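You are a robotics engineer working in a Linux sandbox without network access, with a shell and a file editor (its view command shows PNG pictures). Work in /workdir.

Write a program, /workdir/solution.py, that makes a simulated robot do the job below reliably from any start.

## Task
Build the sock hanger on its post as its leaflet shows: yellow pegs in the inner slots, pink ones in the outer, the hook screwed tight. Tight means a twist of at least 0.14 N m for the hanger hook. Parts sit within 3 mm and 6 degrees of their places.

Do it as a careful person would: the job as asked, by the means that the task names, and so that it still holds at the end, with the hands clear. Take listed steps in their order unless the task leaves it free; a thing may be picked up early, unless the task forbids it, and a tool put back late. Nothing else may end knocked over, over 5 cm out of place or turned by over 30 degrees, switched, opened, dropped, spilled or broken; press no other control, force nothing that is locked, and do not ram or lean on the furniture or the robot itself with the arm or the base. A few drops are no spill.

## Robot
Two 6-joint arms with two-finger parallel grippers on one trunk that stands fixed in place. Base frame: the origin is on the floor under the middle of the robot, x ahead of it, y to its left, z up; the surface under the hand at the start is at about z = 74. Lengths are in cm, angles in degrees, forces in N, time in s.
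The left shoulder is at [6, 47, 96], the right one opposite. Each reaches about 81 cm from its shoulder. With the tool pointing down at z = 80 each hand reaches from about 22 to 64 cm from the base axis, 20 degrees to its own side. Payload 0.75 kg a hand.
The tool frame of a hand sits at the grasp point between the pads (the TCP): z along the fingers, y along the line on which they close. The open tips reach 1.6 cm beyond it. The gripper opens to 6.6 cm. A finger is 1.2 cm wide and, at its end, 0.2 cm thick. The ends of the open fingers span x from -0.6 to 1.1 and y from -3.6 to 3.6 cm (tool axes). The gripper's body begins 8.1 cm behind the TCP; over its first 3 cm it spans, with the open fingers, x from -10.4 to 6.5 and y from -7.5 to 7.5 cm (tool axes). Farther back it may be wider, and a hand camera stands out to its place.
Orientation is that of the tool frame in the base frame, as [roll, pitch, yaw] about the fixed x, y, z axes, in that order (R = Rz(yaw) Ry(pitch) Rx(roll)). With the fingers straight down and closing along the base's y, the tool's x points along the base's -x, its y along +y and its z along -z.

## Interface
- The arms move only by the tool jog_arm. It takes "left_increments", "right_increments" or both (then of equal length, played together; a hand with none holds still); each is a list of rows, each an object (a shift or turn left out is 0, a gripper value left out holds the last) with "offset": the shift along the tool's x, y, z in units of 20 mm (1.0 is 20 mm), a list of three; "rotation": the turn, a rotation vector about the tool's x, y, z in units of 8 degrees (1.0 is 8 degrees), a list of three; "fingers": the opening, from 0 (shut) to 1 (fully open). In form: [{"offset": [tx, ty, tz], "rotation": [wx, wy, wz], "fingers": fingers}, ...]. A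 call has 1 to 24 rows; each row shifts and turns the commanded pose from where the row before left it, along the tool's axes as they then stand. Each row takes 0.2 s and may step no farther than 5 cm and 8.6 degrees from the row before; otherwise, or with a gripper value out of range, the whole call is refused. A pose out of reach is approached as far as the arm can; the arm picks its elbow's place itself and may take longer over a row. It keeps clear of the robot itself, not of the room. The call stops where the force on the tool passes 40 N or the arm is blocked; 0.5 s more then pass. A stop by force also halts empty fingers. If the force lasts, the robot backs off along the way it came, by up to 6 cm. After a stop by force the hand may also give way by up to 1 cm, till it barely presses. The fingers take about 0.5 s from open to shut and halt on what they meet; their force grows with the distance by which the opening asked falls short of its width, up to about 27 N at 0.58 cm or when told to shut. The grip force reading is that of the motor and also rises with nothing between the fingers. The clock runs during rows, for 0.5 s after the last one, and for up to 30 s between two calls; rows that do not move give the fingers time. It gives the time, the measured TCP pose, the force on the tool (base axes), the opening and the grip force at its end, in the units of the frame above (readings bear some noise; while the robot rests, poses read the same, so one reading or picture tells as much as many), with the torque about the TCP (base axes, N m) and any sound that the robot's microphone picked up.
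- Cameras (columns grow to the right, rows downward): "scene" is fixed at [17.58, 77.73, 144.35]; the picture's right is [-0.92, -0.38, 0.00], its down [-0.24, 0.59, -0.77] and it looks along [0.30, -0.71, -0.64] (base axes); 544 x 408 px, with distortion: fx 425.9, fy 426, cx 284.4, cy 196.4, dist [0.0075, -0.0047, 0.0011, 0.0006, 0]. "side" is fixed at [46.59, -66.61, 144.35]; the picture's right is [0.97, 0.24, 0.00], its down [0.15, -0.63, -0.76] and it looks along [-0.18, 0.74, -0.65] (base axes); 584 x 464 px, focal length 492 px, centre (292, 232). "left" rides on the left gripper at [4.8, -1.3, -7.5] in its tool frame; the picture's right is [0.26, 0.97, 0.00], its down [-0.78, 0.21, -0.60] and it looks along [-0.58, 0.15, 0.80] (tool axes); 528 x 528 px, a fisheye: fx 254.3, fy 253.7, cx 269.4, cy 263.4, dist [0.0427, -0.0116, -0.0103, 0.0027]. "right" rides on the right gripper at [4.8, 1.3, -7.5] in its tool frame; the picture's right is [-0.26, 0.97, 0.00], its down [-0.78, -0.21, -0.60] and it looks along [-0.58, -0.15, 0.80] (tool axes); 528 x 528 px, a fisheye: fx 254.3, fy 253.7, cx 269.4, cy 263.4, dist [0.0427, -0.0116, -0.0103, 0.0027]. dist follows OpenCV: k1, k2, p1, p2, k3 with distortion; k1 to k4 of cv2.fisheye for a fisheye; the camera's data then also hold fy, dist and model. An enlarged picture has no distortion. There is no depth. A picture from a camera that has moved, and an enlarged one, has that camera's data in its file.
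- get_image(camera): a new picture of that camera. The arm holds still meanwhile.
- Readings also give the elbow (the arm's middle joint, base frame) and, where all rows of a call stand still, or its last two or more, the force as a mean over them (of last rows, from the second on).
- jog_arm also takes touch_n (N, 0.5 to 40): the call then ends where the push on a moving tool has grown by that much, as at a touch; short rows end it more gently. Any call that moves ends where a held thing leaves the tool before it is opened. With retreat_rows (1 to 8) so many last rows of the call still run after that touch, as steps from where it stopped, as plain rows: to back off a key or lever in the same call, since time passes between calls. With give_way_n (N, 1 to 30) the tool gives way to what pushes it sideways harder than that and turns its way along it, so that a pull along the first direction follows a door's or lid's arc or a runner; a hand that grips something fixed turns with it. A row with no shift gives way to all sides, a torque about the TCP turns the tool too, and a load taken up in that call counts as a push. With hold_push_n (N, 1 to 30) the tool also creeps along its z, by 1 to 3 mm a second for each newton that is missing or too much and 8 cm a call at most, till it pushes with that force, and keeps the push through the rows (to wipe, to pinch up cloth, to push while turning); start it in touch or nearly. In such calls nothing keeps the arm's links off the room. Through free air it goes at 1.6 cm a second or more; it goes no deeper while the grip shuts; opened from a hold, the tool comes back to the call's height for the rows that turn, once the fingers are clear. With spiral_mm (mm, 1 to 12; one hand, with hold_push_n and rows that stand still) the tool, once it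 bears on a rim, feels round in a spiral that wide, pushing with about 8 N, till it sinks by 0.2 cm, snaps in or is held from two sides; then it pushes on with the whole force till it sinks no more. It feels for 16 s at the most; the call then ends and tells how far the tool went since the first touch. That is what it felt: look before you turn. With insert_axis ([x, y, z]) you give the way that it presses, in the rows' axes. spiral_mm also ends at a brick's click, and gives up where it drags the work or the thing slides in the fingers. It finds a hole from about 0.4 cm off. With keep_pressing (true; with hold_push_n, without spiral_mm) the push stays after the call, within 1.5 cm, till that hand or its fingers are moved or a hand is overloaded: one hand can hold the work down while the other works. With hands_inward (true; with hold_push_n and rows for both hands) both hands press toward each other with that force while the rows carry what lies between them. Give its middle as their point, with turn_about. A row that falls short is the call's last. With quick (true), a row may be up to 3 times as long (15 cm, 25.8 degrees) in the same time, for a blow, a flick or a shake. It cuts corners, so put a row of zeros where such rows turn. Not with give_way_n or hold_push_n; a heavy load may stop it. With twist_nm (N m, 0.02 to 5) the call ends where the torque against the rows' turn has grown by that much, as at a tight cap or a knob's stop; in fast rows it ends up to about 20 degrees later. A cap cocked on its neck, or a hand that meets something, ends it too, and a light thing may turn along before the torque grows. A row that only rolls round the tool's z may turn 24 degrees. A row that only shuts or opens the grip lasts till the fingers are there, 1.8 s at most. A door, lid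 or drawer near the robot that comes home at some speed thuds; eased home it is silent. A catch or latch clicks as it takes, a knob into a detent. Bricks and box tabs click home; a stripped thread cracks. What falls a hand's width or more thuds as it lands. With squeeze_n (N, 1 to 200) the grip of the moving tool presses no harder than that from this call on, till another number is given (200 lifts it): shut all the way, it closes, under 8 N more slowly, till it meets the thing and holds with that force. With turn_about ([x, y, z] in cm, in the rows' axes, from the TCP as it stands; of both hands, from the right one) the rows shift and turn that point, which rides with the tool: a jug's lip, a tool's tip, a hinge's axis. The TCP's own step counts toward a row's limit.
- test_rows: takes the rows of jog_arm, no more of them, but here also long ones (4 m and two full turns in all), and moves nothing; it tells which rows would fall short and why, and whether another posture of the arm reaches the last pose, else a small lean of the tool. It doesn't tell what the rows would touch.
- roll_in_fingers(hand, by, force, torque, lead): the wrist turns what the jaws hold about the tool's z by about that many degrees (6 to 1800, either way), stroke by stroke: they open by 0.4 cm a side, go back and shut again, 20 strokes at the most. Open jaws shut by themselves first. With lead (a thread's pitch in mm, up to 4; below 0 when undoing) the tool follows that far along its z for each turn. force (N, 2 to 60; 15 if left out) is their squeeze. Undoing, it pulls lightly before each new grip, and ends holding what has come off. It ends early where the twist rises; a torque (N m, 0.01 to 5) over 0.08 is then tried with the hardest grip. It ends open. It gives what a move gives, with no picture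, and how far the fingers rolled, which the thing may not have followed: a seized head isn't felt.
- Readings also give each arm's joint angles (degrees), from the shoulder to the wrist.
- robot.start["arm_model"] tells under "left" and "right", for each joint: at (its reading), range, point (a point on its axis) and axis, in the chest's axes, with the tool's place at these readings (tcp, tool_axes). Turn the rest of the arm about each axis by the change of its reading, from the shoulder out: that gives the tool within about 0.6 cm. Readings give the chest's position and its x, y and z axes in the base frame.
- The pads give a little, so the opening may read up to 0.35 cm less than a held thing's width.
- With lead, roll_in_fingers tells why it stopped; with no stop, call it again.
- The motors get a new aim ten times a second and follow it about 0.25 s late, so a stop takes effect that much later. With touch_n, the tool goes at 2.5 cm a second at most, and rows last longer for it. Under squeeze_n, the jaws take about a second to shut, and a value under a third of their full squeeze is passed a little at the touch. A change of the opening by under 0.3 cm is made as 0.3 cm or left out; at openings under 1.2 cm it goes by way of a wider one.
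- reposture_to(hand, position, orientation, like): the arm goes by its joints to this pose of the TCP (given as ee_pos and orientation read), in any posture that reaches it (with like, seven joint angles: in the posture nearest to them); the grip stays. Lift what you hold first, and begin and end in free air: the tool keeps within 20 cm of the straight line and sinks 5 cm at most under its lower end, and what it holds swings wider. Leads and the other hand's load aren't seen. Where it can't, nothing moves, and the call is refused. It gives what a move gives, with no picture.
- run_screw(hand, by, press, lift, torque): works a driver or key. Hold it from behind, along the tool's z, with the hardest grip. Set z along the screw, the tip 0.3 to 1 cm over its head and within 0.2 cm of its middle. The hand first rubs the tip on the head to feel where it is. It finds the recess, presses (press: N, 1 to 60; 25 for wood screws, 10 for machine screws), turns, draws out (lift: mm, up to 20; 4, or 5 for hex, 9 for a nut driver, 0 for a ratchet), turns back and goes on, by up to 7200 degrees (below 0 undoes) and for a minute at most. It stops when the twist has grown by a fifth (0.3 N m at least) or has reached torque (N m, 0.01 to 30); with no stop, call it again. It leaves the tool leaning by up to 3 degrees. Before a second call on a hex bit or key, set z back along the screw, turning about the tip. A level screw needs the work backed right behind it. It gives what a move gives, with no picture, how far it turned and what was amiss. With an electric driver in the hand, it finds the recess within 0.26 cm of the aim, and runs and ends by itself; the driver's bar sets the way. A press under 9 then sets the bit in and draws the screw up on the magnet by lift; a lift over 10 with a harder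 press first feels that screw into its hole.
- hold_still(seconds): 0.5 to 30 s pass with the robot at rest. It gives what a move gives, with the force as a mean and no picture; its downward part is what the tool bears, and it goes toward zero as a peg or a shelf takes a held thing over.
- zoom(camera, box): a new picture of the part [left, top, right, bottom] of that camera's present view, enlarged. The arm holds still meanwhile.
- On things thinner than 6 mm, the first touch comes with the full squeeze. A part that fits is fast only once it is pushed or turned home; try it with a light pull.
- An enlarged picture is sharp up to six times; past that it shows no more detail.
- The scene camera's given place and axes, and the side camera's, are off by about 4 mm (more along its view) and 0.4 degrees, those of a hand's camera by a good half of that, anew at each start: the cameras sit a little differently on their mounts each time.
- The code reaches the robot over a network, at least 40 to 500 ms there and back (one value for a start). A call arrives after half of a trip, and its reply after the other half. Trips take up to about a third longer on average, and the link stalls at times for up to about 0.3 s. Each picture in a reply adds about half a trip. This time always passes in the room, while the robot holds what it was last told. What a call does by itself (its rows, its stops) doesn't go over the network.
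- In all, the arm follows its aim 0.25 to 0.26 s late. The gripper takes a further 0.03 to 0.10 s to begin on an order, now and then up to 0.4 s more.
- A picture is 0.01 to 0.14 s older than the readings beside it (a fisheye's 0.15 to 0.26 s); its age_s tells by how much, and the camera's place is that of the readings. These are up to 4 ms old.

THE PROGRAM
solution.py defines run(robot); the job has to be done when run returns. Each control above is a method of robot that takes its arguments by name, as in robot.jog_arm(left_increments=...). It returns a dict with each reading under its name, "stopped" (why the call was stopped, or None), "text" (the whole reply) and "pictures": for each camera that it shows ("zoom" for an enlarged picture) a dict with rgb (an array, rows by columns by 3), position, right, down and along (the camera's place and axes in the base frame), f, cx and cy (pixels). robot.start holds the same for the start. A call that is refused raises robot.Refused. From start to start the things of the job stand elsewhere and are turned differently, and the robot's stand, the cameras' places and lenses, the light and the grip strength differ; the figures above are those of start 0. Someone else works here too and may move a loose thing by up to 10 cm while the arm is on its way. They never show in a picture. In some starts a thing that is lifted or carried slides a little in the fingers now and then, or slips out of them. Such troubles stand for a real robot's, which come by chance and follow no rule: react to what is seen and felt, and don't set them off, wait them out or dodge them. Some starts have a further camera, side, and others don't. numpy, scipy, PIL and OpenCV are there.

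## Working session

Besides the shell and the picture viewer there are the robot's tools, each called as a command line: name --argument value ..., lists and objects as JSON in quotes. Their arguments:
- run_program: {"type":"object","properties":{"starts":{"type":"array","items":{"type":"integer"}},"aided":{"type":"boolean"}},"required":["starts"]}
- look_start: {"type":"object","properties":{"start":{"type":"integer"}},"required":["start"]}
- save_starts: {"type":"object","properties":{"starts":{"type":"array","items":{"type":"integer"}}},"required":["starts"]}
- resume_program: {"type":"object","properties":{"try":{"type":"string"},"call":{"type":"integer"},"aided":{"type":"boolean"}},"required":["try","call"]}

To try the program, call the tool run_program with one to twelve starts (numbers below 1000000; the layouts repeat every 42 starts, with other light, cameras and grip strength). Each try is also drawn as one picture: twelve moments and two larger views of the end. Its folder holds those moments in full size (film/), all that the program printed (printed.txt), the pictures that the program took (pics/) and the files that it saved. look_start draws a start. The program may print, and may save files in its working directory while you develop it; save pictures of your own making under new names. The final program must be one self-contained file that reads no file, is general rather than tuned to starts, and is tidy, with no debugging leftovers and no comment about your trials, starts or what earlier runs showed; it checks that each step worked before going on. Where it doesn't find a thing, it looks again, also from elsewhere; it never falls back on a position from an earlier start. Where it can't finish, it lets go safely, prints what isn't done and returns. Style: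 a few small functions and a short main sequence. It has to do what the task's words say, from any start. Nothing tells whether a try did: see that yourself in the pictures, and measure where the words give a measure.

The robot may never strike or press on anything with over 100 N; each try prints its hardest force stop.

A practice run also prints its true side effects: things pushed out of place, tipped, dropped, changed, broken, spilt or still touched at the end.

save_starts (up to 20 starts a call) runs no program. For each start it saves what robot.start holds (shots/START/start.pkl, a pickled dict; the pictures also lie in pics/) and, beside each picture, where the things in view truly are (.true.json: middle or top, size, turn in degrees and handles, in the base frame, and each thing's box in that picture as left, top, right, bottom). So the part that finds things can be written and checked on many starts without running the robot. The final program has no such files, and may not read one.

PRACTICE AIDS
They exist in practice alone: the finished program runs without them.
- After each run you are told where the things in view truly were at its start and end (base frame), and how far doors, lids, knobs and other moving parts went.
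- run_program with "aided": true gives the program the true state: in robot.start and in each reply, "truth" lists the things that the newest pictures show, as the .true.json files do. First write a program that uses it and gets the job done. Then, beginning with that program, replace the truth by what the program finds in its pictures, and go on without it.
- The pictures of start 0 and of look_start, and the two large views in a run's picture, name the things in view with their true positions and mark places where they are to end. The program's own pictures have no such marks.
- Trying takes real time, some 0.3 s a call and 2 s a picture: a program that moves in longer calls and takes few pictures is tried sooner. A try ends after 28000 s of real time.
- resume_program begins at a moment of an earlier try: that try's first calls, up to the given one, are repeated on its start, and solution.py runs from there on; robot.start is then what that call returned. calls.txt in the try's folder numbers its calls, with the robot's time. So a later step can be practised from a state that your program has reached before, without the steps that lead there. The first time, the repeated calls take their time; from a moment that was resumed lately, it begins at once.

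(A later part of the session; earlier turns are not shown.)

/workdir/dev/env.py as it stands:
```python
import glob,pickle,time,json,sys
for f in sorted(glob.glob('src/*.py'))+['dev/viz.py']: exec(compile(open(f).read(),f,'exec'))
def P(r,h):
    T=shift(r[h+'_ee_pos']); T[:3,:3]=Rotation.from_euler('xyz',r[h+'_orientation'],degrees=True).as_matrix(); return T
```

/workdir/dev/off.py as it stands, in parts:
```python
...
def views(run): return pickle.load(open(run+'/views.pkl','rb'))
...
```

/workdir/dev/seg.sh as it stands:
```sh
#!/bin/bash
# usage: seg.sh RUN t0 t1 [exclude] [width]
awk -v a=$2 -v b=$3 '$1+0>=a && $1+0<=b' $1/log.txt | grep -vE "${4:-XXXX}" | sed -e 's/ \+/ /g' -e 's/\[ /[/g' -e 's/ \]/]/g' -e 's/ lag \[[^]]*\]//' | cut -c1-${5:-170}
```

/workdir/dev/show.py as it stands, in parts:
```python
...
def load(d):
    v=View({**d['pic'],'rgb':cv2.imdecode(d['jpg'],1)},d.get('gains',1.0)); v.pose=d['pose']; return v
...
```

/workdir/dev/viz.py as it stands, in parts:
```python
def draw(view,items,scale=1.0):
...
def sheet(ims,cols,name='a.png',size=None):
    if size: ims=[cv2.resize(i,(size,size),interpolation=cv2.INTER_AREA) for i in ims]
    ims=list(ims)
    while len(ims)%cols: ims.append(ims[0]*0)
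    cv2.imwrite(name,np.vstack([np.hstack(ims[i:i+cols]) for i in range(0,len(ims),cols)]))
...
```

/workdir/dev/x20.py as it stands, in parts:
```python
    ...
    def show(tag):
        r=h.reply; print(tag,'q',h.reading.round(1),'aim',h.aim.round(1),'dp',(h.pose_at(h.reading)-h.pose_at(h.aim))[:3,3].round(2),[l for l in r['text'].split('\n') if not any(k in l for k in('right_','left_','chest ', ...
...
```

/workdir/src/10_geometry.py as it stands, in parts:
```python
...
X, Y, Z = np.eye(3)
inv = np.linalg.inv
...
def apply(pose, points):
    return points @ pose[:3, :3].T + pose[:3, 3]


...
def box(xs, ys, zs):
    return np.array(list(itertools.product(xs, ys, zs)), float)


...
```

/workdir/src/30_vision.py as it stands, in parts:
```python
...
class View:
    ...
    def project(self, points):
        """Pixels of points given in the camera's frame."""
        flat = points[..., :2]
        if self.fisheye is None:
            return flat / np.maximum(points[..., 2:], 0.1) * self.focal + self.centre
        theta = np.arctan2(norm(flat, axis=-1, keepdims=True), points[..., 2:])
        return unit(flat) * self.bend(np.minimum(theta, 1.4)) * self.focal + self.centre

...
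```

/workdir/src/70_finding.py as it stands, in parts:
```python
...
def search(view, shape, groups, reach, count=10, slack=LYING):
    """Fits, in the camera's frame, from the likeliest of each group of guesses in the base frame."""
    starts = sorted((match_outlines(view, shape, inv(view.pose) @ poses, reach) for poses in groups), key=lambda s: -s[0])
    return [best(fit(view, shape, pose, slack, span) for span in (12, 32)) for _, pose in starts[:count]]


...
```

```bash
cd /workdir && bash dev/seg.sh runs/043_start219 1035 1100 "LOOK|YAW" 200
```

```text
1035.6 r 5 q [63. 49. 67. -118. 17. 122.] p [42.82 14.86 92.08] err [0.19 0.2 0.42] F [3.2, 5.3, -1.6] [0.04, -0.03, -0.07] w 2.09 
1035.6 locate PEGS['yellow'] n 15 m 0.80 s 0.80 mid [44.72 16.75 88.67] moved [0.05 0.01 -0.01] [0.2 -0. -0.3] 
1035.6 locate ARM n 15 m 0.76 s 0.76 mid [44.63 17.45 83.58] moved [-0.26 -0.05 -0.43] [-1.4 -2.7 0.8] 
1035.6 FIT past [-0.39] h 0.07 rot [-14. 0.4 -1.] F [3.2, 5.3, -1.6] goal [44.82 17.25 85.1] [0. 0. 0.8]
1040.0 r 5 q [63. 48. 69. -123. 16. 127.] p [42.51 14.64 91.96] err [0.32 0.18 0.29] F [3.2, 5.7, -1.5] [0.04, -0.08, -0.11] w 2.09 
1040.0 locate PEGS['yellow'] n 15 m 0.79 s 0.84 mid [44.29 16.5 88.49] moved [-0.01 -0.04 -0.06] [2.7 -2.6 -0.2] 
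1040.0 locate ARM n 15 m 0.74 s 0.75 mid [44.63 17.48 83.58] moved [-0. 0.03 -0.] [-1.2 -2.7 1.1] 
1040.0 FIT past [-0.12] h -0.10 rot [-17.4 0.4 -0.4] F [3.2, 5.7, -1.5] goal [44.82 17.27 85.09] [0. 0. 1.2]
1044.6 r 5 q [62. 48. 66. -98. 11. 101.] p [42.87 14.98 92.52] err [0.29 0.15 0.63] F [-1.9, -3.1, 1.9] [-0.02, -0.07, -0.11] w 2.09 
1044.6 locate PEGS['yellow'] n 15 m 0.79 s 0.85 mid [44.59 16.83 88.86] moved [0.17 0.12 -0.03] [-1.4 1.5 0.1] 
1044.6 locate ARM n 15 m 0.77 s 0.73 mid [44.8 17.43 83.97] moved [0.16 -0.05 0.39] [0.5 -0.8 -0.1] 
1044.6 FIT past [-0.09] h -0.16 rot [-11.7 -0.2 1.9] F [-1.9, -3.1, 1.9] goal [45.03 17.17 85.47] [0. 0. -0.1]
1051.3 r 17 q [62. 53. 48. -30. 23. 34.] p [43.93 16.27 92.68] err [0.11 0.35 1.08] F [-3.9, -8.3, 2.8] [0.04, 0.04, 0.07] w 2.09 
1051.3 locate PEGS['yellow'] n 15 m 0.79 s 0.85 mid [45.25 17.56 88.64] moved [0.09 0.01 0.] [0.1 -0.1 0.2] 
1051.3 locate ARM n 15 m 0.79 s 0.78 mid [44.71 17.45 83.57] moved [-0.09 0.02 -0.4] [-2.2 -2.4 0.1] 
1051.3 FIT past [-0.52] h 0.04 rot [-1.9 0.2 0.2] F [-3.9, -8.3, 2.8] goal [44.9 17.26 85.09] [0. 0. 0.1]
1051.3 STEP enter False cpu 3.2
1056.3 r 8 q [62. 53. 47. -28. 25. 31.] p [44.12 16.37 94.18] err [0.19 0.1 -0.07] F [0.0, 1.6, -2.5] [0.06, -0.07, 0.01] w 2.09 
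1059.1 r 9 q [63. 43. 70. -101. 14. 105.] p [41.95 14.03 95.04] err [0.3 0.22 -0.12] F [3.1, 4.4, -2.4] [0.04, 0.04, 0.07] w 2.09 
1059.1 locate PEGS['yellow'] n 15 m 0.80 s 0.85 mid [43.67 15.78 91.47] moved [-0.05 -0.09 0.03] [1.3 -1.2 -0.2] 
1059.1 locate ARM n 15 m 0.80 s 0.77 mid [44.82 17.37 83.98] moved [0.11 -0.07 0.41] [1.4 -0.1 0.8] 
1064.0 r 6 q [62. 48. 64. -89. 11. 92.] p [43.25 15.09 93.57] err [0.02 -0.01 0.22] F [-1.5, -4.2, 1.6] [-0.04, -0.06, -0.08] w 2.09 
1065.9 r 3 q [62. 48. 63. -86. 12. 89.] p [43.45 15.2 93.61] err [0.22 0.1 0.25] F [-0.9, -2.4, 2.0] [0.03, -0.01, -0.03] w 2.09 
1065.9 locate PEGS['yellow'] n 15 m 0.80 s 0.85 mid [45.09 16.94 90.] moved [0.07 0.06 0.02] [0.2 -0.1 0.] 
1065.9 locate ARM n 15 m 0.79 s 0.74 mid [44.82 17.34 84.05] moved [-0.01 -0.03 0.07] [1.1 -0.3 0.2] 
1065.9 FIT past [-0.67] h 0.91 rot [-13.7 0.4 0.8] F [-0.9, -2.4, 2.0] goal [45.06 17.07 85.54] [0. 0. 0.2]
1069.9 r 3 q [62. 48. 63. -86. 12. 89.] p [43.46 15.22 93.61] err [0.25 0.11 0.18] F [-0.7, -1.4, 1.8] [0.0, 0.07, 0.03] w 2.09 
1071.5 r 3 q [63. 48. 63. -86. 13. 90.] p [43.28 15.17 93.39] err [0.07 0.07 -0.05] F [1.8, 3.8, -1.9] [0.01, 0.0, 0.1] w 2.09 
1071.5 locate PEGS['yellow'] n 15 m 0.80 s 0.85 mid [44.93 16.84 89.74] moved [0.06 0.02 -0.] [0.1 0. 0.1] 
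1071.5 locate ARM n 15 m 0.80 s 0.75 mid [44.81 17.34 84.01] moved [-0.01 -0.01 -0.04] [1.2 -0.3 0.2] 
1071.5 FIT past [-0.53] h 0.72 rot [-13.7 0.7 0.1] F [1.8, 3.8, -1.9] goal [45.05 17.06 85.51] [0. 0. 0.2]
1076.3 r 6 q [63. 49. 63. -92. 13. 96.] p [43.13 15.33 92.32] err [-0.08 0.24 0.42] F [-0.8, -1.2, 1.3] [-0.01, 0.06, 0.03] w 2.09 
1078.4 r 5 q [63. 48. 65. -96. 13. 100.] p [42.91 15.02 92.27] err [0.08 0.33 0.37] F [2.9, 4.7, -1.4] [0.04, 0.02, 0.06] w 2.09 
1078.4 locate PEGS['yellow'] n 15 m 0.80 s 0.80 mid [44.61 16.78 88.66] moved [0.12 0.1 0.03] [-2.4 2.5 0.2] 
1078.4 locate ARM n 15 m 0.78 s 0.74 mid [44.64 17.47 83.6] moved [-0.16 0.13 -0.41] [-1.2 -2.8 0.8] 
1078.4 FIT past [-0.07] h 0.05 rot [-10.3 0.6 -0.1] F [2.9, 4.7, -1.4] goal [44.82 17.26 85.11] [0. 0. 0.8]
1082.7 r 5 q [63. 48. 68. -120. 16. 123.] p [42.61 14.83 92.05] err [0.24 0.2 0.37] F [3.1, 4.8, -1.4] [0.0, 0.1, 0.08] w 2.09 
1082.7 locate PEGS['yellow'] n 15 m 0.80 s 0.85 mid [44.5 16.72 88.63] moved [0.06 0.04 -0.01] [-0.1 0.1 0.2] 
1082.7 locate ARM n 15 m 0.75 s 0.75 mid [44.69 17.52 83.6] moved [0.05 0.05 0.01] [-1. -2.5 0.9] 
1082.7 FIT past [-0.1] h 0.00 rot [-13.7 1. -0.1] F [3.1, 4.8, -1.4] goal [44.88 17.31 85.12] [0. 0. 0.9]
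1086.9 r 3 q [63. 48. 68. -120. 16. 123.] p [42.58 14.81 92.15] err [0.16 0.16 0.47] F [0.2, -0.8, 0.4] [0.01, 0.09, 0.04] w 2.09 
1086.9 locate PEGS['yellow'] n 15 m 0.80 s 0.85 mid [44.49 16.73 88.75] moved [0.08 0.04 0.01] [0. 0. 0.2] 
1086.9 locate ARM n 15 m 0.76 s 0.75 mid [44.76 17.54 83.74] moved [0.07 0.02 0.14] [-0.2 -1.8 1.] 
1086.9 FIT past [-0.02] h -0.03 rot [-13.8 1. -0.1] F [0.2, -0.8, 0.4] goal [44.97 17.31 85.25] [0. 0. 1.]
1094.1 r 18 q [62. 53. 50. -30. 20. 33.] p [43.64 16.52 92.55] err [-0.1 0.55 1.1] F [-5.4, -7.4, 4.8] [-0.05, 0.01, 0.05] w 2.09 
1094.1 locate PEGS['yellow'] n 15 m 0.79 s 0.85 mid [44.96 17.88 88.55] moved [0.09 0.02 -0.1] [1.1 -1.1 0.2] 
1094.1 locate ARM n 15 m 0.78 s 0.75 mid [44.71 17.48 83.47] moved [-0.05 -0.06 -0.28] [-2.4 -2.9 -0.2] 
1094.1 FIT past [-0.6] h 0.04 rot [-2.8 0.5 2.3] F [-5.4, -7.4, 4.8] goal [44.88 17.3 84.99] [0. 0. -0.1]
1094.1 STEP enter False cpu 3.2
1099.1 r 8 q [62. 52. 48. -26. 23. 29.] p [43.58 16.61 93.96] err [-0.06 0.09 -0.27] F [1.1, 2.0, -3.6] [0.08, -0.05, 0.03] w 2.09 
```

```bash
cd /workdir && bash dev/seg.sh runs/043_start219 1064 1095 " [lr] [0-9]+ +(q|\{)|locate" 200; cat dev/show.py | head -30
```

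```text
1065.9 LOOK 173 right call 486
1065.9 LOOK 174 right call 487
1065.9 YAW True 0.2 true -1.0 hub 0.0
1065.9 FIT past [-0.67] h 0.91 rot [-13.7 0.4 0.8] F [-0.9, -2.4, 2.0] goal [45.06 17.07 85.54] [0. 0. 0.2]
1071.5 LOOK 175 right call 490
1071.5 LOOK 176 right call 491
1071.5 YAW True 0.2 true -1.0 hub 0.0
1071.5 FIT past [-0.53] h 0.72 rot [-13.7 0.7 0.1] F [1.8, 3.8, -1.9] goal [45.05 17.06 85.51] [0. 0. 0.2]
1078.4 LOOK 177 right call 494
1078.4 LOOK 178 right call 495
1078.4 YAW True 0.8 true 0.0 hub 0.0
1078.4 FIT past [-0.07] h 0.05 rot [-10.3 0.6 -0.1] F [2.9, 4.7, -1.4] goal [44.82 17.26 85.11] [0. 0. 0.8]
1082.7 LOOK 179 right call 497
1082.7 LOOK 180 right call 498
1082.7 YAW True 0.9 true -1.0 hub 0.0
1082.7 FIT past [-0.1] h 0.00 rot [-13.7 1. -0.1] F [3.1, 4.8, -1.4] goal [44.88 17.31 85.12] [0. 0. 0.9]
1086.9 LOOK 181 right call 500
1086.9 LOOK 182 right call 501
1086.9 YAW True 1.0 true -1.0 hub 0.0
1086.9 FIT past [-0.02] h -0.03 rot [-13.8 1. -0.1] F [0.2, -0.8, 0.4] goal [44.97 17.31 85.25] [0. 0. 1.]
1094.1 LOOK 183 right call 503
1094.1 LOOK 184 right call 504
1094.1 YAW True -0.1 true -1.0 hub 0.0
1094.1 FIT past [-0.6] h 0.04 rot [-2.8 0.5 2.3] F [-5.4, -7.4, 4.8] goal [44.88 17.3 84.99] [0. 0. -0.1]
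1094.1 STEP enter False cpu 3.2
exec(open('dev/env.py').read())
def load(d):
    v=View({**d['pic'],'rgb':cv2.imdecode(d['jpg'],1)},d.get('gains',1.0)); v.pose=d['pose']; return v
if __name__=='__main__':
    D=pickle.load(open(sys.argv[1]+'/views.pkl','rb')); ids=eval(sys.argv[2]) if len(sys.argv)>2 else range(len(D))
    ims=[]
    for i in ids:
        v=load(D[i]); im=draw(v,[(eval(s),p) for s,p,*_ in D[i]['fits']]); label(im,'%d %s t%.0f '%(i,D[i]['hand'],D[i]['t'])+' '.join('%.2f/%.2f'%f[2:4] for f in D[i]['fits'])); ims.append(im)
    cols=int(sys.argv[3]) if len(sys.argv)>3 else 6
    sheet(ims,cols,size=min(528,1920//cols))
```

```bash
cd /workdir && python dev/show.py runs/043_start219 "[175,176,177,178,181,183]" 3
```

```text
(no output)
```

View /workdir/a.png

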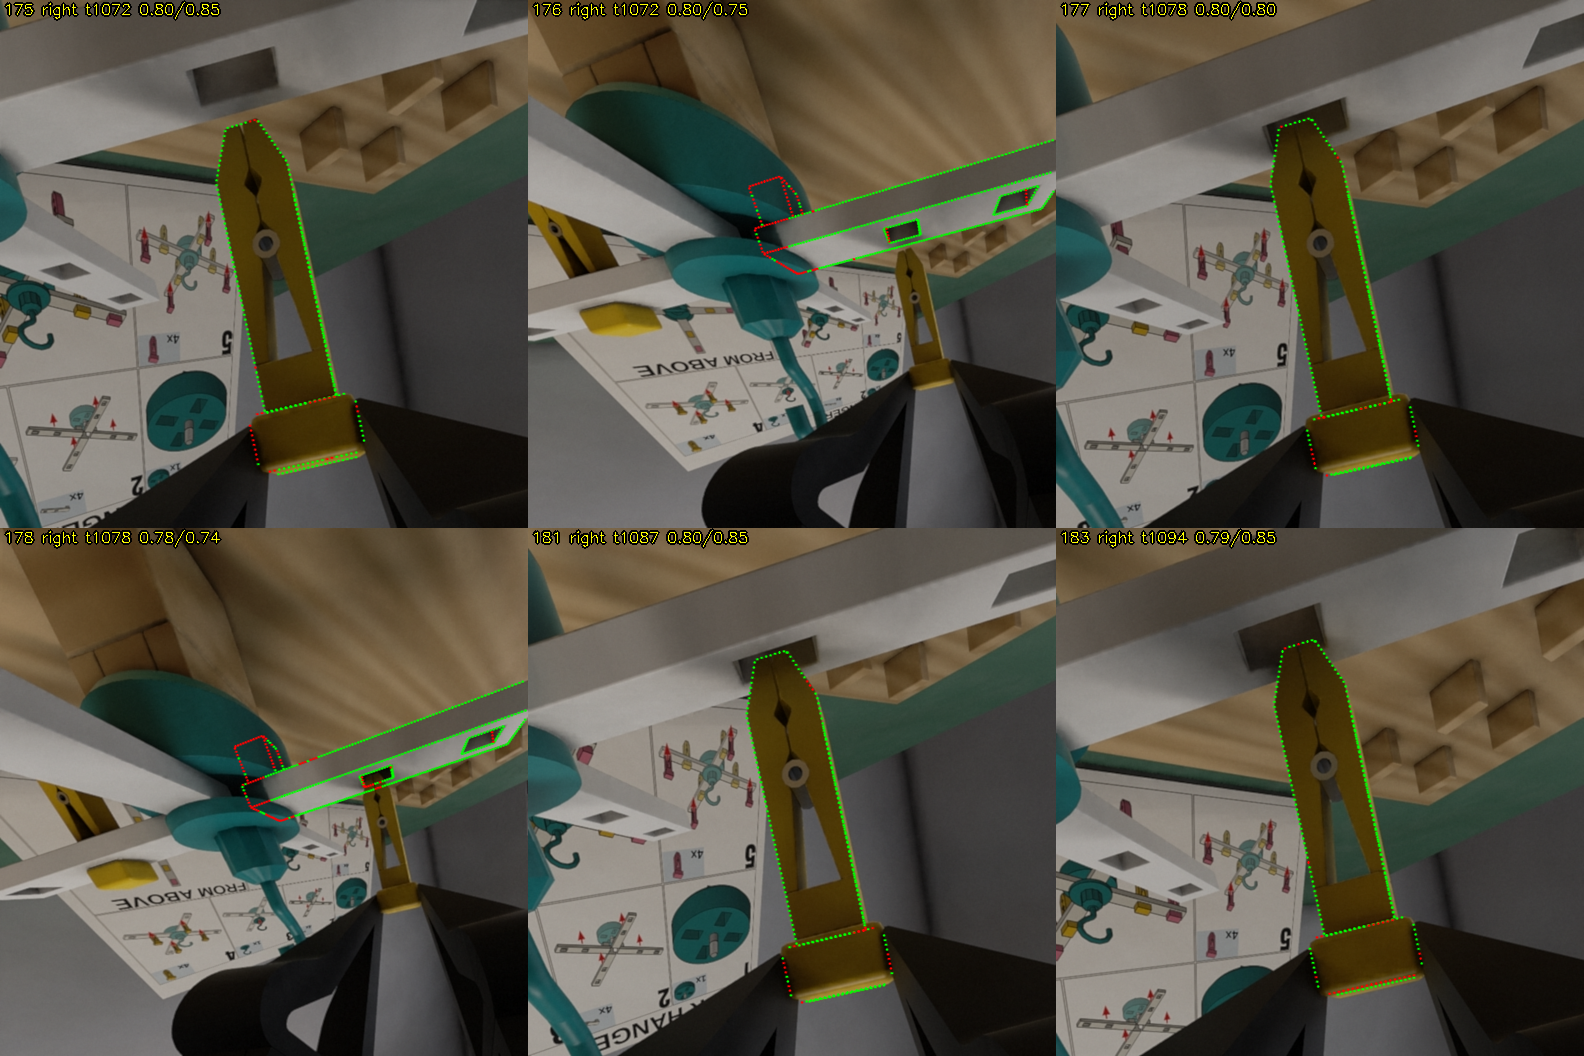

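```bash
cd /workdir && cat > dev/c11.py <<'EOF'
exec(open('dev/show.py').read().split("if __name__")[0])
np.set_printoptions(precision=2,suppress=True,linewidth=200)
D=pickle.load(open(sys.argv[1]+'/views.pkl','rb')); ims=[]
for i in eval(sys.argv[2]):
    a,b=D[i],D[i+1]; sh=eval(a['fits'][0][0])
    peg=a['pose']@a['fits'][0][1]; arm=b['pose']@b['fits'][0][1]
    print(i,'cam in arm',apply(inv(arm),a['pose'][:3,3]),'dcam',a['pose'][:3,3]-b['pose'][:3,3],'tips',apply(inv(arm)@peg,box([0],(-.5,.5),[-5.8])).ravel())
    v=load(a); im=draw(v,[(sh,a['fits'][0][1]),(ARM,inv(a['pose'])@arm)])
    c=v.project(apply(a['fits'][0][1],-5.8*Z[None]))[0].astype(int); im=np.array(im); h=90
    im=np.pad(im,((h,h),(h,h),(0,0)))[c[1]:c[1]+2*h,c[0]:c[0]+2*h]
    ims.append(cv2.resize(im,(528,528),interpolation=cv2.INTER_CUBIC))
sheet(ims,3,size=528)
EOF
python dev/c11.py runs/043_start219 "[175,177,179,181,183]"
```

```text
175 cam in arm [ 8.44 10.98  7.27] dcam [0.01 0.01 0.01] tips [ 7.71 -1.08  1.93  7.7  -0.11  1.71]
177 cam in arm [ 8.08 11.33  6.54] dcam [-0.    0.01 -0.01] tips [ 7.59 -0.62  1.17  7.6   0.37  1.01]
179 cam in arm [ 8.24 11.64  5.82] dcam [-0.    0.01 -0.01] tips [ 7.62 -0.63  1.21  7.63  0.35  0.99]
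181 cam in arm [ 8.42 11.7   5.8 ] dcam [-0.01 -0.   -0.02] tips [ 7.7  -0.57  1.21  7.7   0.4   0.99]
183 cam in arm [ 8.03 10.09  8.17] dcam [-0.01 -0.   -0.  ] tips [ 8.14 -1.15  1.11  8.1  -0.15  1.06]
```

View /workdir/a.png

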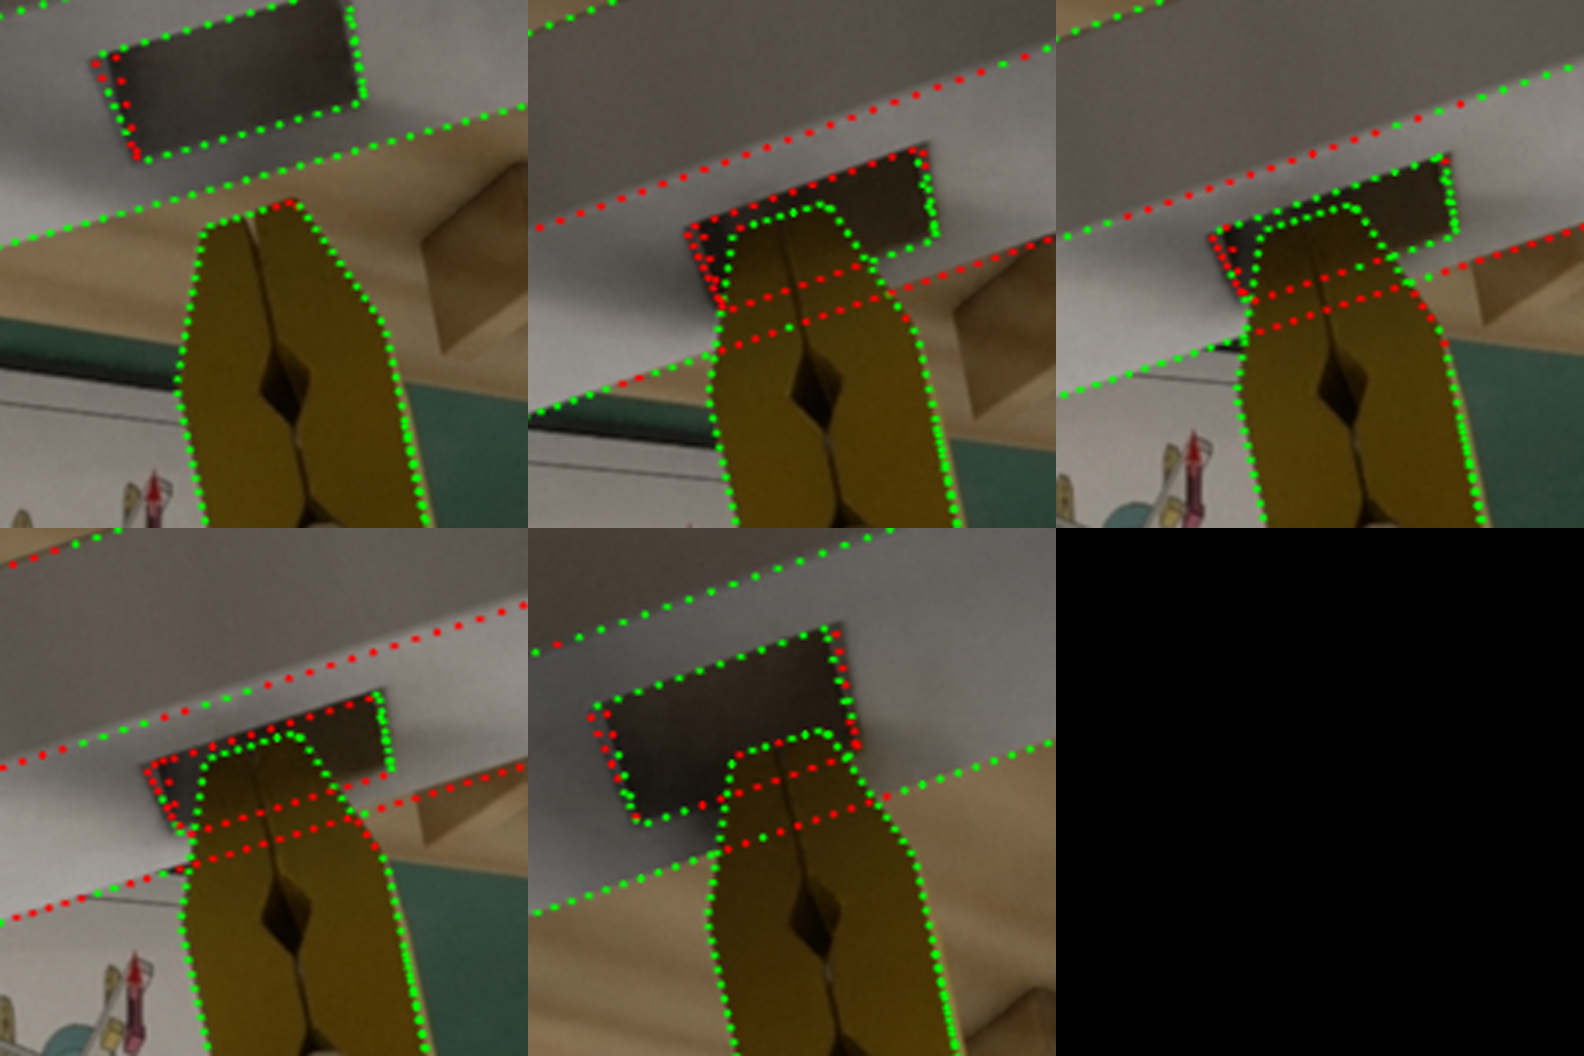

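```bash
cd /workdir && cat > dev/c12.py <<'EOF'
import re,glob,numpy as np
np.set_printoptions(precision=2,suppress=True,linewidth=200)
n=0
for r in sorted(glob.glob('runs/04[123]*')+glob.glob('runs/039*')):
    seq=[];cur=None
    for l in open(r+'/log.txt'):
        m=re.search(r'STEP choose (\S+)',l)
        if m: cur=m[1]
        m=re.search(r'FIT past \[(.*?)\] h (\S+) .* goal \[(.*?)\]',l)
        if m: seq.append((float(m[1].split()[0]),float(m[2]),float(m[3].split()[2])))
        if 'STEP enter' in l and seq and cur.startswith('PEG'):
            s=np.array(seq); k=np.flatnonzero(s[:-1,1]>0.3); k=k[-1] if len(k) else 0
            e=s[k+1:]; n+=1
            if len(e)>2 or 'False' in l or (s[k,2]-e[0,2]>0.2):
                print(r[5:],l[:7],'OK ' if 'True' in l else 'BAD',' | '.join('p%.2f h%.2f s%.2f'%(p,h,s[k,2]-z) for p,h,z in e))
        if 'STEP' in l: seq=[]
print(n)
EOF
python dev/c12.py
```

```text
039_start19 1258.6  OK  p-0.35 h-0.34 s0.58 | p0.16 h-0.46 s0.47 | p0.08 h-1.48 s0.31
039_start20 1056.1  OK  p0.00 h-0.88 s0.29 | p0.36 h-1.65 s0.12
039_start23  930.3  OK  p0.06 h-0.59 s0.36 | p0.18 h-0.87 s0.58
039_start23 1089.0  OK  p-0.19 h-0.06 s0.87 | p0.17 h-0.54 s0.46 | p0.13 h-1.44 s0.19
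039_start23 1152.8  OK  p-0.22 h-0.22 s0.80 | p0.04 h-0.93 s0.46 | p0.18 h-1.77 s0.03
039_start23 1225.3  OK  p-0.12 h-1.32 s0.31 | p-0.04 h-1.15 s0.42 | p-0.04 h-1.14 s0.41 | p0.15 h-1.50 s0.37
039_start25 1074.1  OK  p-0.50 h0.00 s0.54 | p-0.18 h-1.06 s0.29 | p-0.23 h-1.20 s-0.01 | p0.01 h-2.35 s-0.05
039_start25 1134.7  OK  p-0.16 h-1.29 s0.40 | p-0.07 h-0.93 s0.46 | p-0.04 h-0.91 s0.47 | p0.12 h-1.26 s0.69
039_start25 1289.9  OK  p-0.22 h-0.27 s0.86 | p0.11 h-0.79 s0.65 | p0.13 h-1.94 s0.40
039_start25 1368.1  OK  p-0.06 h-0.91 s0.55 | p-0.01 h-1.46 s0.13 | p0.04 h-1.85 s0.33
039_start25 1449.0  OK  p-0.14 h-0.06 s0.21 | p-0.26 h-0.09 s1.07 | p0.08 h-1.22 s0.56 | p0.09 h-2.68 s0.03
039_start27 1138.2  OK  p-0.22 h-0.89 s0.28 | p-0.13 h-0.80 s0.20 | p-0.00 h-0.70 s0.20 | p0.35 h-1.43 s0.13
039_start27 1246.6  OK  p0.00 h-0.94 s0.36 | p0.11 h-1.87 s0.10
039_start55 1241.8  OK  p-0.27 h-0.19 s0.73 | p-0.10 h-0.73 s0.14 | p0.03 h-1.44 s0.01
039_start56 1162.0  OK  p0.01 h-0.10 s0.52 | p0.02 h-1.96 s-0.04
039_start56 1404.0  OK  p-0.00 h-0.10 s0.88 | p0.23 h-0.77 s0.49 | p0.11 h-1.96 s-0.07
039_start56 1494.5  OK  p0.02 h-0.53 s0.21 | p0.04 h-1.10 s0.31
039_start56 1608.0  OK  p-0.19 h-0.32 s0.83 | p0.05 h-1.07 s0.57 | p0.14 h-1.61 s0.22
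039_start64  997.8  BAD p-0.36 h0.22 s0.03 | p-0.10 h0.01 s0.58 | p0.04 h-0.04 s0.58 | p-0.14 h0.02 s0.73
039_start64 1024.9  OK  p-0.06 h0.01 s0.58 | p-0.15 h-0.82 s0.27 | p-0.30 h-1.16 s0.18 | p-0.09 h-2.25 s-0.09
039_start64 1243.2  OK  p-0.27 h0.00 s0.90 | p0.21 h-0.67 s0.62 | p0.20 h-1.92 s0.03
039_start64 1312.8  OK  p-0.05 h-0.65 s0.57 | p-0.10 h-0.92 s0.57 | p-0.09 h-0.90 s0.61 | p0.10 h-1.11 s0.96
039_start80  902.4  BAD p-0.21 h-0.68 s0.05 | p-0.66 h-1.69 s0.01
039_start80  920.5  BAD p-0.18 h-0.81 s0.03 | p-0.63 h-1.60 s0.04
041_start106  954.0  OK  p-0.23 h-0.05 s0.46 | p-0.25 h-0.78 s0.10 | p-0.23 h-1.15 s-0.09
041_start106 1141.7  OK  p-0.21 h0.03 s0.81 | p0.15 h-0.67 s0.37 | p0.14 h-1.53 s0.04
041_start29  905.5  OK  p-0.13 h-0.11 s0.39 | p0.11 h-0.56 s0.05 | p-0.01 h-1.16 s0.01
041_start29 1138.7  OK  p-0.39 h-0.04 s0.76 | p0.11 h-0.75 s0.16 | p0.12 h-1.26 s0.10
041_start30 1340.3  OK  p-0.28 h-0.17 s0.65 | p0.09 h-0.61 s0.33 | p0.12 h-1.39 s-0.10
041_start30 1513.5  OK  p-0.19 h-0.15 s0.66 | p-0.03 h-0.93 s0.09 | p0.15 h-1.39 s0.03
041_start31 1496.5  OK  p-0.11 h-0.84 s0.20 | p-0.10 h-0.73 s0.25 | p-0.08 h-0.72 s0.28 | p-0.09 h-1.75 s0.04
041_start32  802.4  OK  p0.14 h-0.44 s0.49 | p0.18 h-1.30 s0.08
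041_start32  999.2  OK  p-0.29 h-0.06 s0.73 | p0.12 h-0.66 s0.19 | p0.11 h-1.27 s0.04
041_start32 1061.1  OK  p-0.17 h-0.07 s1.00 | p0.21 h-0.37 s0.58 | p0.08 h-1.16 s0.58
042_start39 1125.2  OK  p-0.06 h-0.65 s0.47 | p-0.07 h-0.55 s0.49 | p-0.06 h-0.47 s0.35 | p0.10 h-1.29 s0.21
042_start39 1193.2  OK  p-0.00 h-0.87 s0.20 | p0.06 h-1.33 s0.02
042_start41 1125.8  OK  p-0.04 h-1.11 s0.00 | p-0.07 h-1.15 s0.00 | p-0.08 h-1.19 s0.00 | p-0.35 h-1.09 s0.00 | p0.44 h-5.82 s0.00
042_start41 1303.2  OK  p-0.54 h-0.40 s0.46 | p-0.12 h-0.72 s0.11 | p-0.07 h-1.51 s0.00
042_start41 1367.3  OK  p-0.06 h-0.83 s0.26 | p-0.07 h-0.85 s0.20 | p0.09 h-1.47 s0.12
042_start43 1061.6  OK  p-0.32 h-0.05 s0.75 | p0.13 h-0.53 s0.34 | p-0.02 h-1.30 s-0.05
042_start43 1206.4  OK  p-0.05 h-0.01 s0.81 | p0.10 h-0.74 s0.35 | p0.21 h-1.57 s0.05
042_start44 1313.5  OK  p-0.46 h-0.20 s0.67 | p0.13 h-0.62 s0.26 | p0.16 h-1.46 s-0.06
042_start44 1381.8  OK  p0.15 h-0.88 s0.23 | p0.07 h-1.21 s0.33
042_start44 1572.1  OK  p-0.01 h-0.89 s0.25 | p0.11 h-0.67 s0.43 | p0.41 h-1.47 s0.42
042_start45 1208.6  OK  p-0.02 h-0.79 s0.25 | p-0.01 h-0.73 s0.20 | p-0.00 h-0.75 s0.24 | p0.29 h-0.55 s0.72
042_start45 1233.0  OK  p-0.24 h-0.10 s0.86 | p0.02 h-0.79 s0.05 | p0.33 h-1.53 s-0.04
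042_start46 1241.8  OK  p0.01 h-0.32 s0.47 | p0.03 h-1.75 s-0.02
042_start72  922.4  OK  p-0.16 h-0.01 s0.39 | p-0.07 h-0.66 s0.00 | p-0.02 h-1.12 s-0.03
042_start72 1183.3  OK  p0.10 h-0.82 s0.23 | p0.12 h-1.36 s-0.03
042_start72 1251.6  OK  p-0.37 h0.29 s-0.02 | p0.02 h-0.90 s0.04 | p0.08 h-1.83 s0.01
042_start76 1089.5  OK  p-0.24 h0.14 s-0.36 | p-0.02 h-0.79 s-0.32 | p-0.05 h-1.11 s0.04
043_start215 1170.1  OK  p-0.34 h-0.19 s0.52 | p0.11 h-0.55 s0.10 | p0.03 h-1.20 s0.07
043_start216 1189.5  OK  p-0.24 h-0.16 s0.75 | p-0.03 h-0.87 s0.11 | p0.14 h-1.33 s0.07
043_start216 1316.5  OK  p0.04 h-0.77 s0.20 | p0.29 h-1.54 s-0.03
043_start217 1161.1  OK  p-0.40 h-0.19 s0.71 | p0.05 h-0.65 s0.32 | p0.22 h-1.35 s0.06
043_start217 1235.9  OK  p-0.31 h-0.98 s0.28 | p-0.24 h-0.78 s0.27 | p-0.24 h-0.74 s0.30 | p-0.08 h-1.47 s0.38
043_start218 1503.7  OK  p-0.25 h-0.18 s0.62 | p0.07 h-0.63 s0.17 | p0.20 h-1.24 s0.01
043_start218 1751.5  OK  p-0.08 h-0.76 s0.23 | p0.09 h-1.04 s0.00 | p0.04 h-1.42 s0.21
043_start219 1051.3  BAD p-0.39 h0.07 s0.40 | p-0.12 h-0.10 s0.41 | p-0.09 h-0.16 s0.03 | p-0.52 h0.04 s0.41
043_start219 1094.1  BAD p-0.07 h0.05 s0.40 | p-0.10 h0.00 s0.39 | p-0.02 h-0.03 s0.26 | p-0.60 h0.04 s0.52
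043_start219 1127.2  BAD p0.05 h-0.04 s0.40 | p-0.42 h-0.01 s0.57
043_start219 1165.2  BAD p0.09 h-0.01 s0.45 | p-0.33 h0.07 s0.53
043_start221 1424.0  OK  p-0.20 h-0.17 s0.41 | p-0.07 h-0.80 s-0.03 | p-0.10 h-1.00 s0.09
043_start221 1634.4  OK  p-0.32 h-0.11 s0.70 | p0.11 h-0.76 s0.21 | p0.13 h-1.39 s-0.07
043_start221 1703.9  OK  p0.09 h-1.04 s0.32 | p0.23 h-1.43 s0.74
043_start226 1261.1  OK  p-0.23 h-0.19 s0.45 | p-0.13 h-0.69 s0.13 | p0.05 h-1.33 s0.01
043_start226 1320.8  OK  p-0.20 h-0.28 s0.68 | p0.07 h-0.94 s0.18 | p0.09 h-1.54 s0.03
043_start228 1211.9  BAD p0.04 h0.12 s0.25 | p0.20 h0.18 s0.53
043_start228 1238.5  BAD p0.13 h0.03 s0.00 | p0.46 h0.16 s0.51
043_start228 1272.1  OK  p-0.23 h-0.01 s0.56 | p-0.21 h-0.05 s0.51 | p-0.01 h-0.41 s0.01 | p-0.04 h-0.93 s-0.14
043_start228 1459.5  OK  p-0.30 h-0.16 s0.63 | p0.04 h-0.67 s0.13 | p0.12 h-1.13 s0.07
043_start228 1543.8  OK  p-0.22 h-0.83 s0.22 | p-0.21 h-0.83 s0.17 | p0.01 h-1.59 s0.11
043_start228 1636.7  OK  p-0.22 h-0.07 s0.59 | p0.32 h-0.63 s0.14 | p0.11 h-1.63 s-0.13
043_start234 1045.3  OK  p-0.14 h-0.40 s0.03 | p-0.02 h-0.51 s0.05 | p-0.02 h-1.24 s0.13
043_start234 1130.5  BAD p-0.08 h-0.31 s0.00 | p-0.33 h-0.21 s0.19
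043_start234 1154.5  BAD p-0.10 h-0.08 s0.22 | p0.18 h-0.03 s0.28 | p-0.07 h0.10 s0.43
043_start234 1178.0  BAD p-0.20 h0.11 s0.34 | p0.16 h-0.25 s0.00 | p-0.26 h0.14 s0.41
043_start234 1210.6  BAD p-0.17 h0.02 s0.26 | p0.18 h0.07 s0.32 | p-0.38 h0.06 s0.34
043_start234 1233.1  BAD p-0.06 h-0.23 s0.00 | p-0.40 h-0.12 s0.17
043_start234 1254.5  BAD p0.00 h-0.22 s0.00 | p-0.39 h-0.14 s0.16
043_start234 1422.5  OK  p-0.34 h-0.14 s0.62 | p0.03 h-0.45 s0.28 | p0.05 h-1.11 s0.11
043_start234 1704.0  OK  p-0.20 h-0.61 s0.21 | p0.09 h-0.13 s0.37 | p0.02 h-1.44 s0.10
334
```

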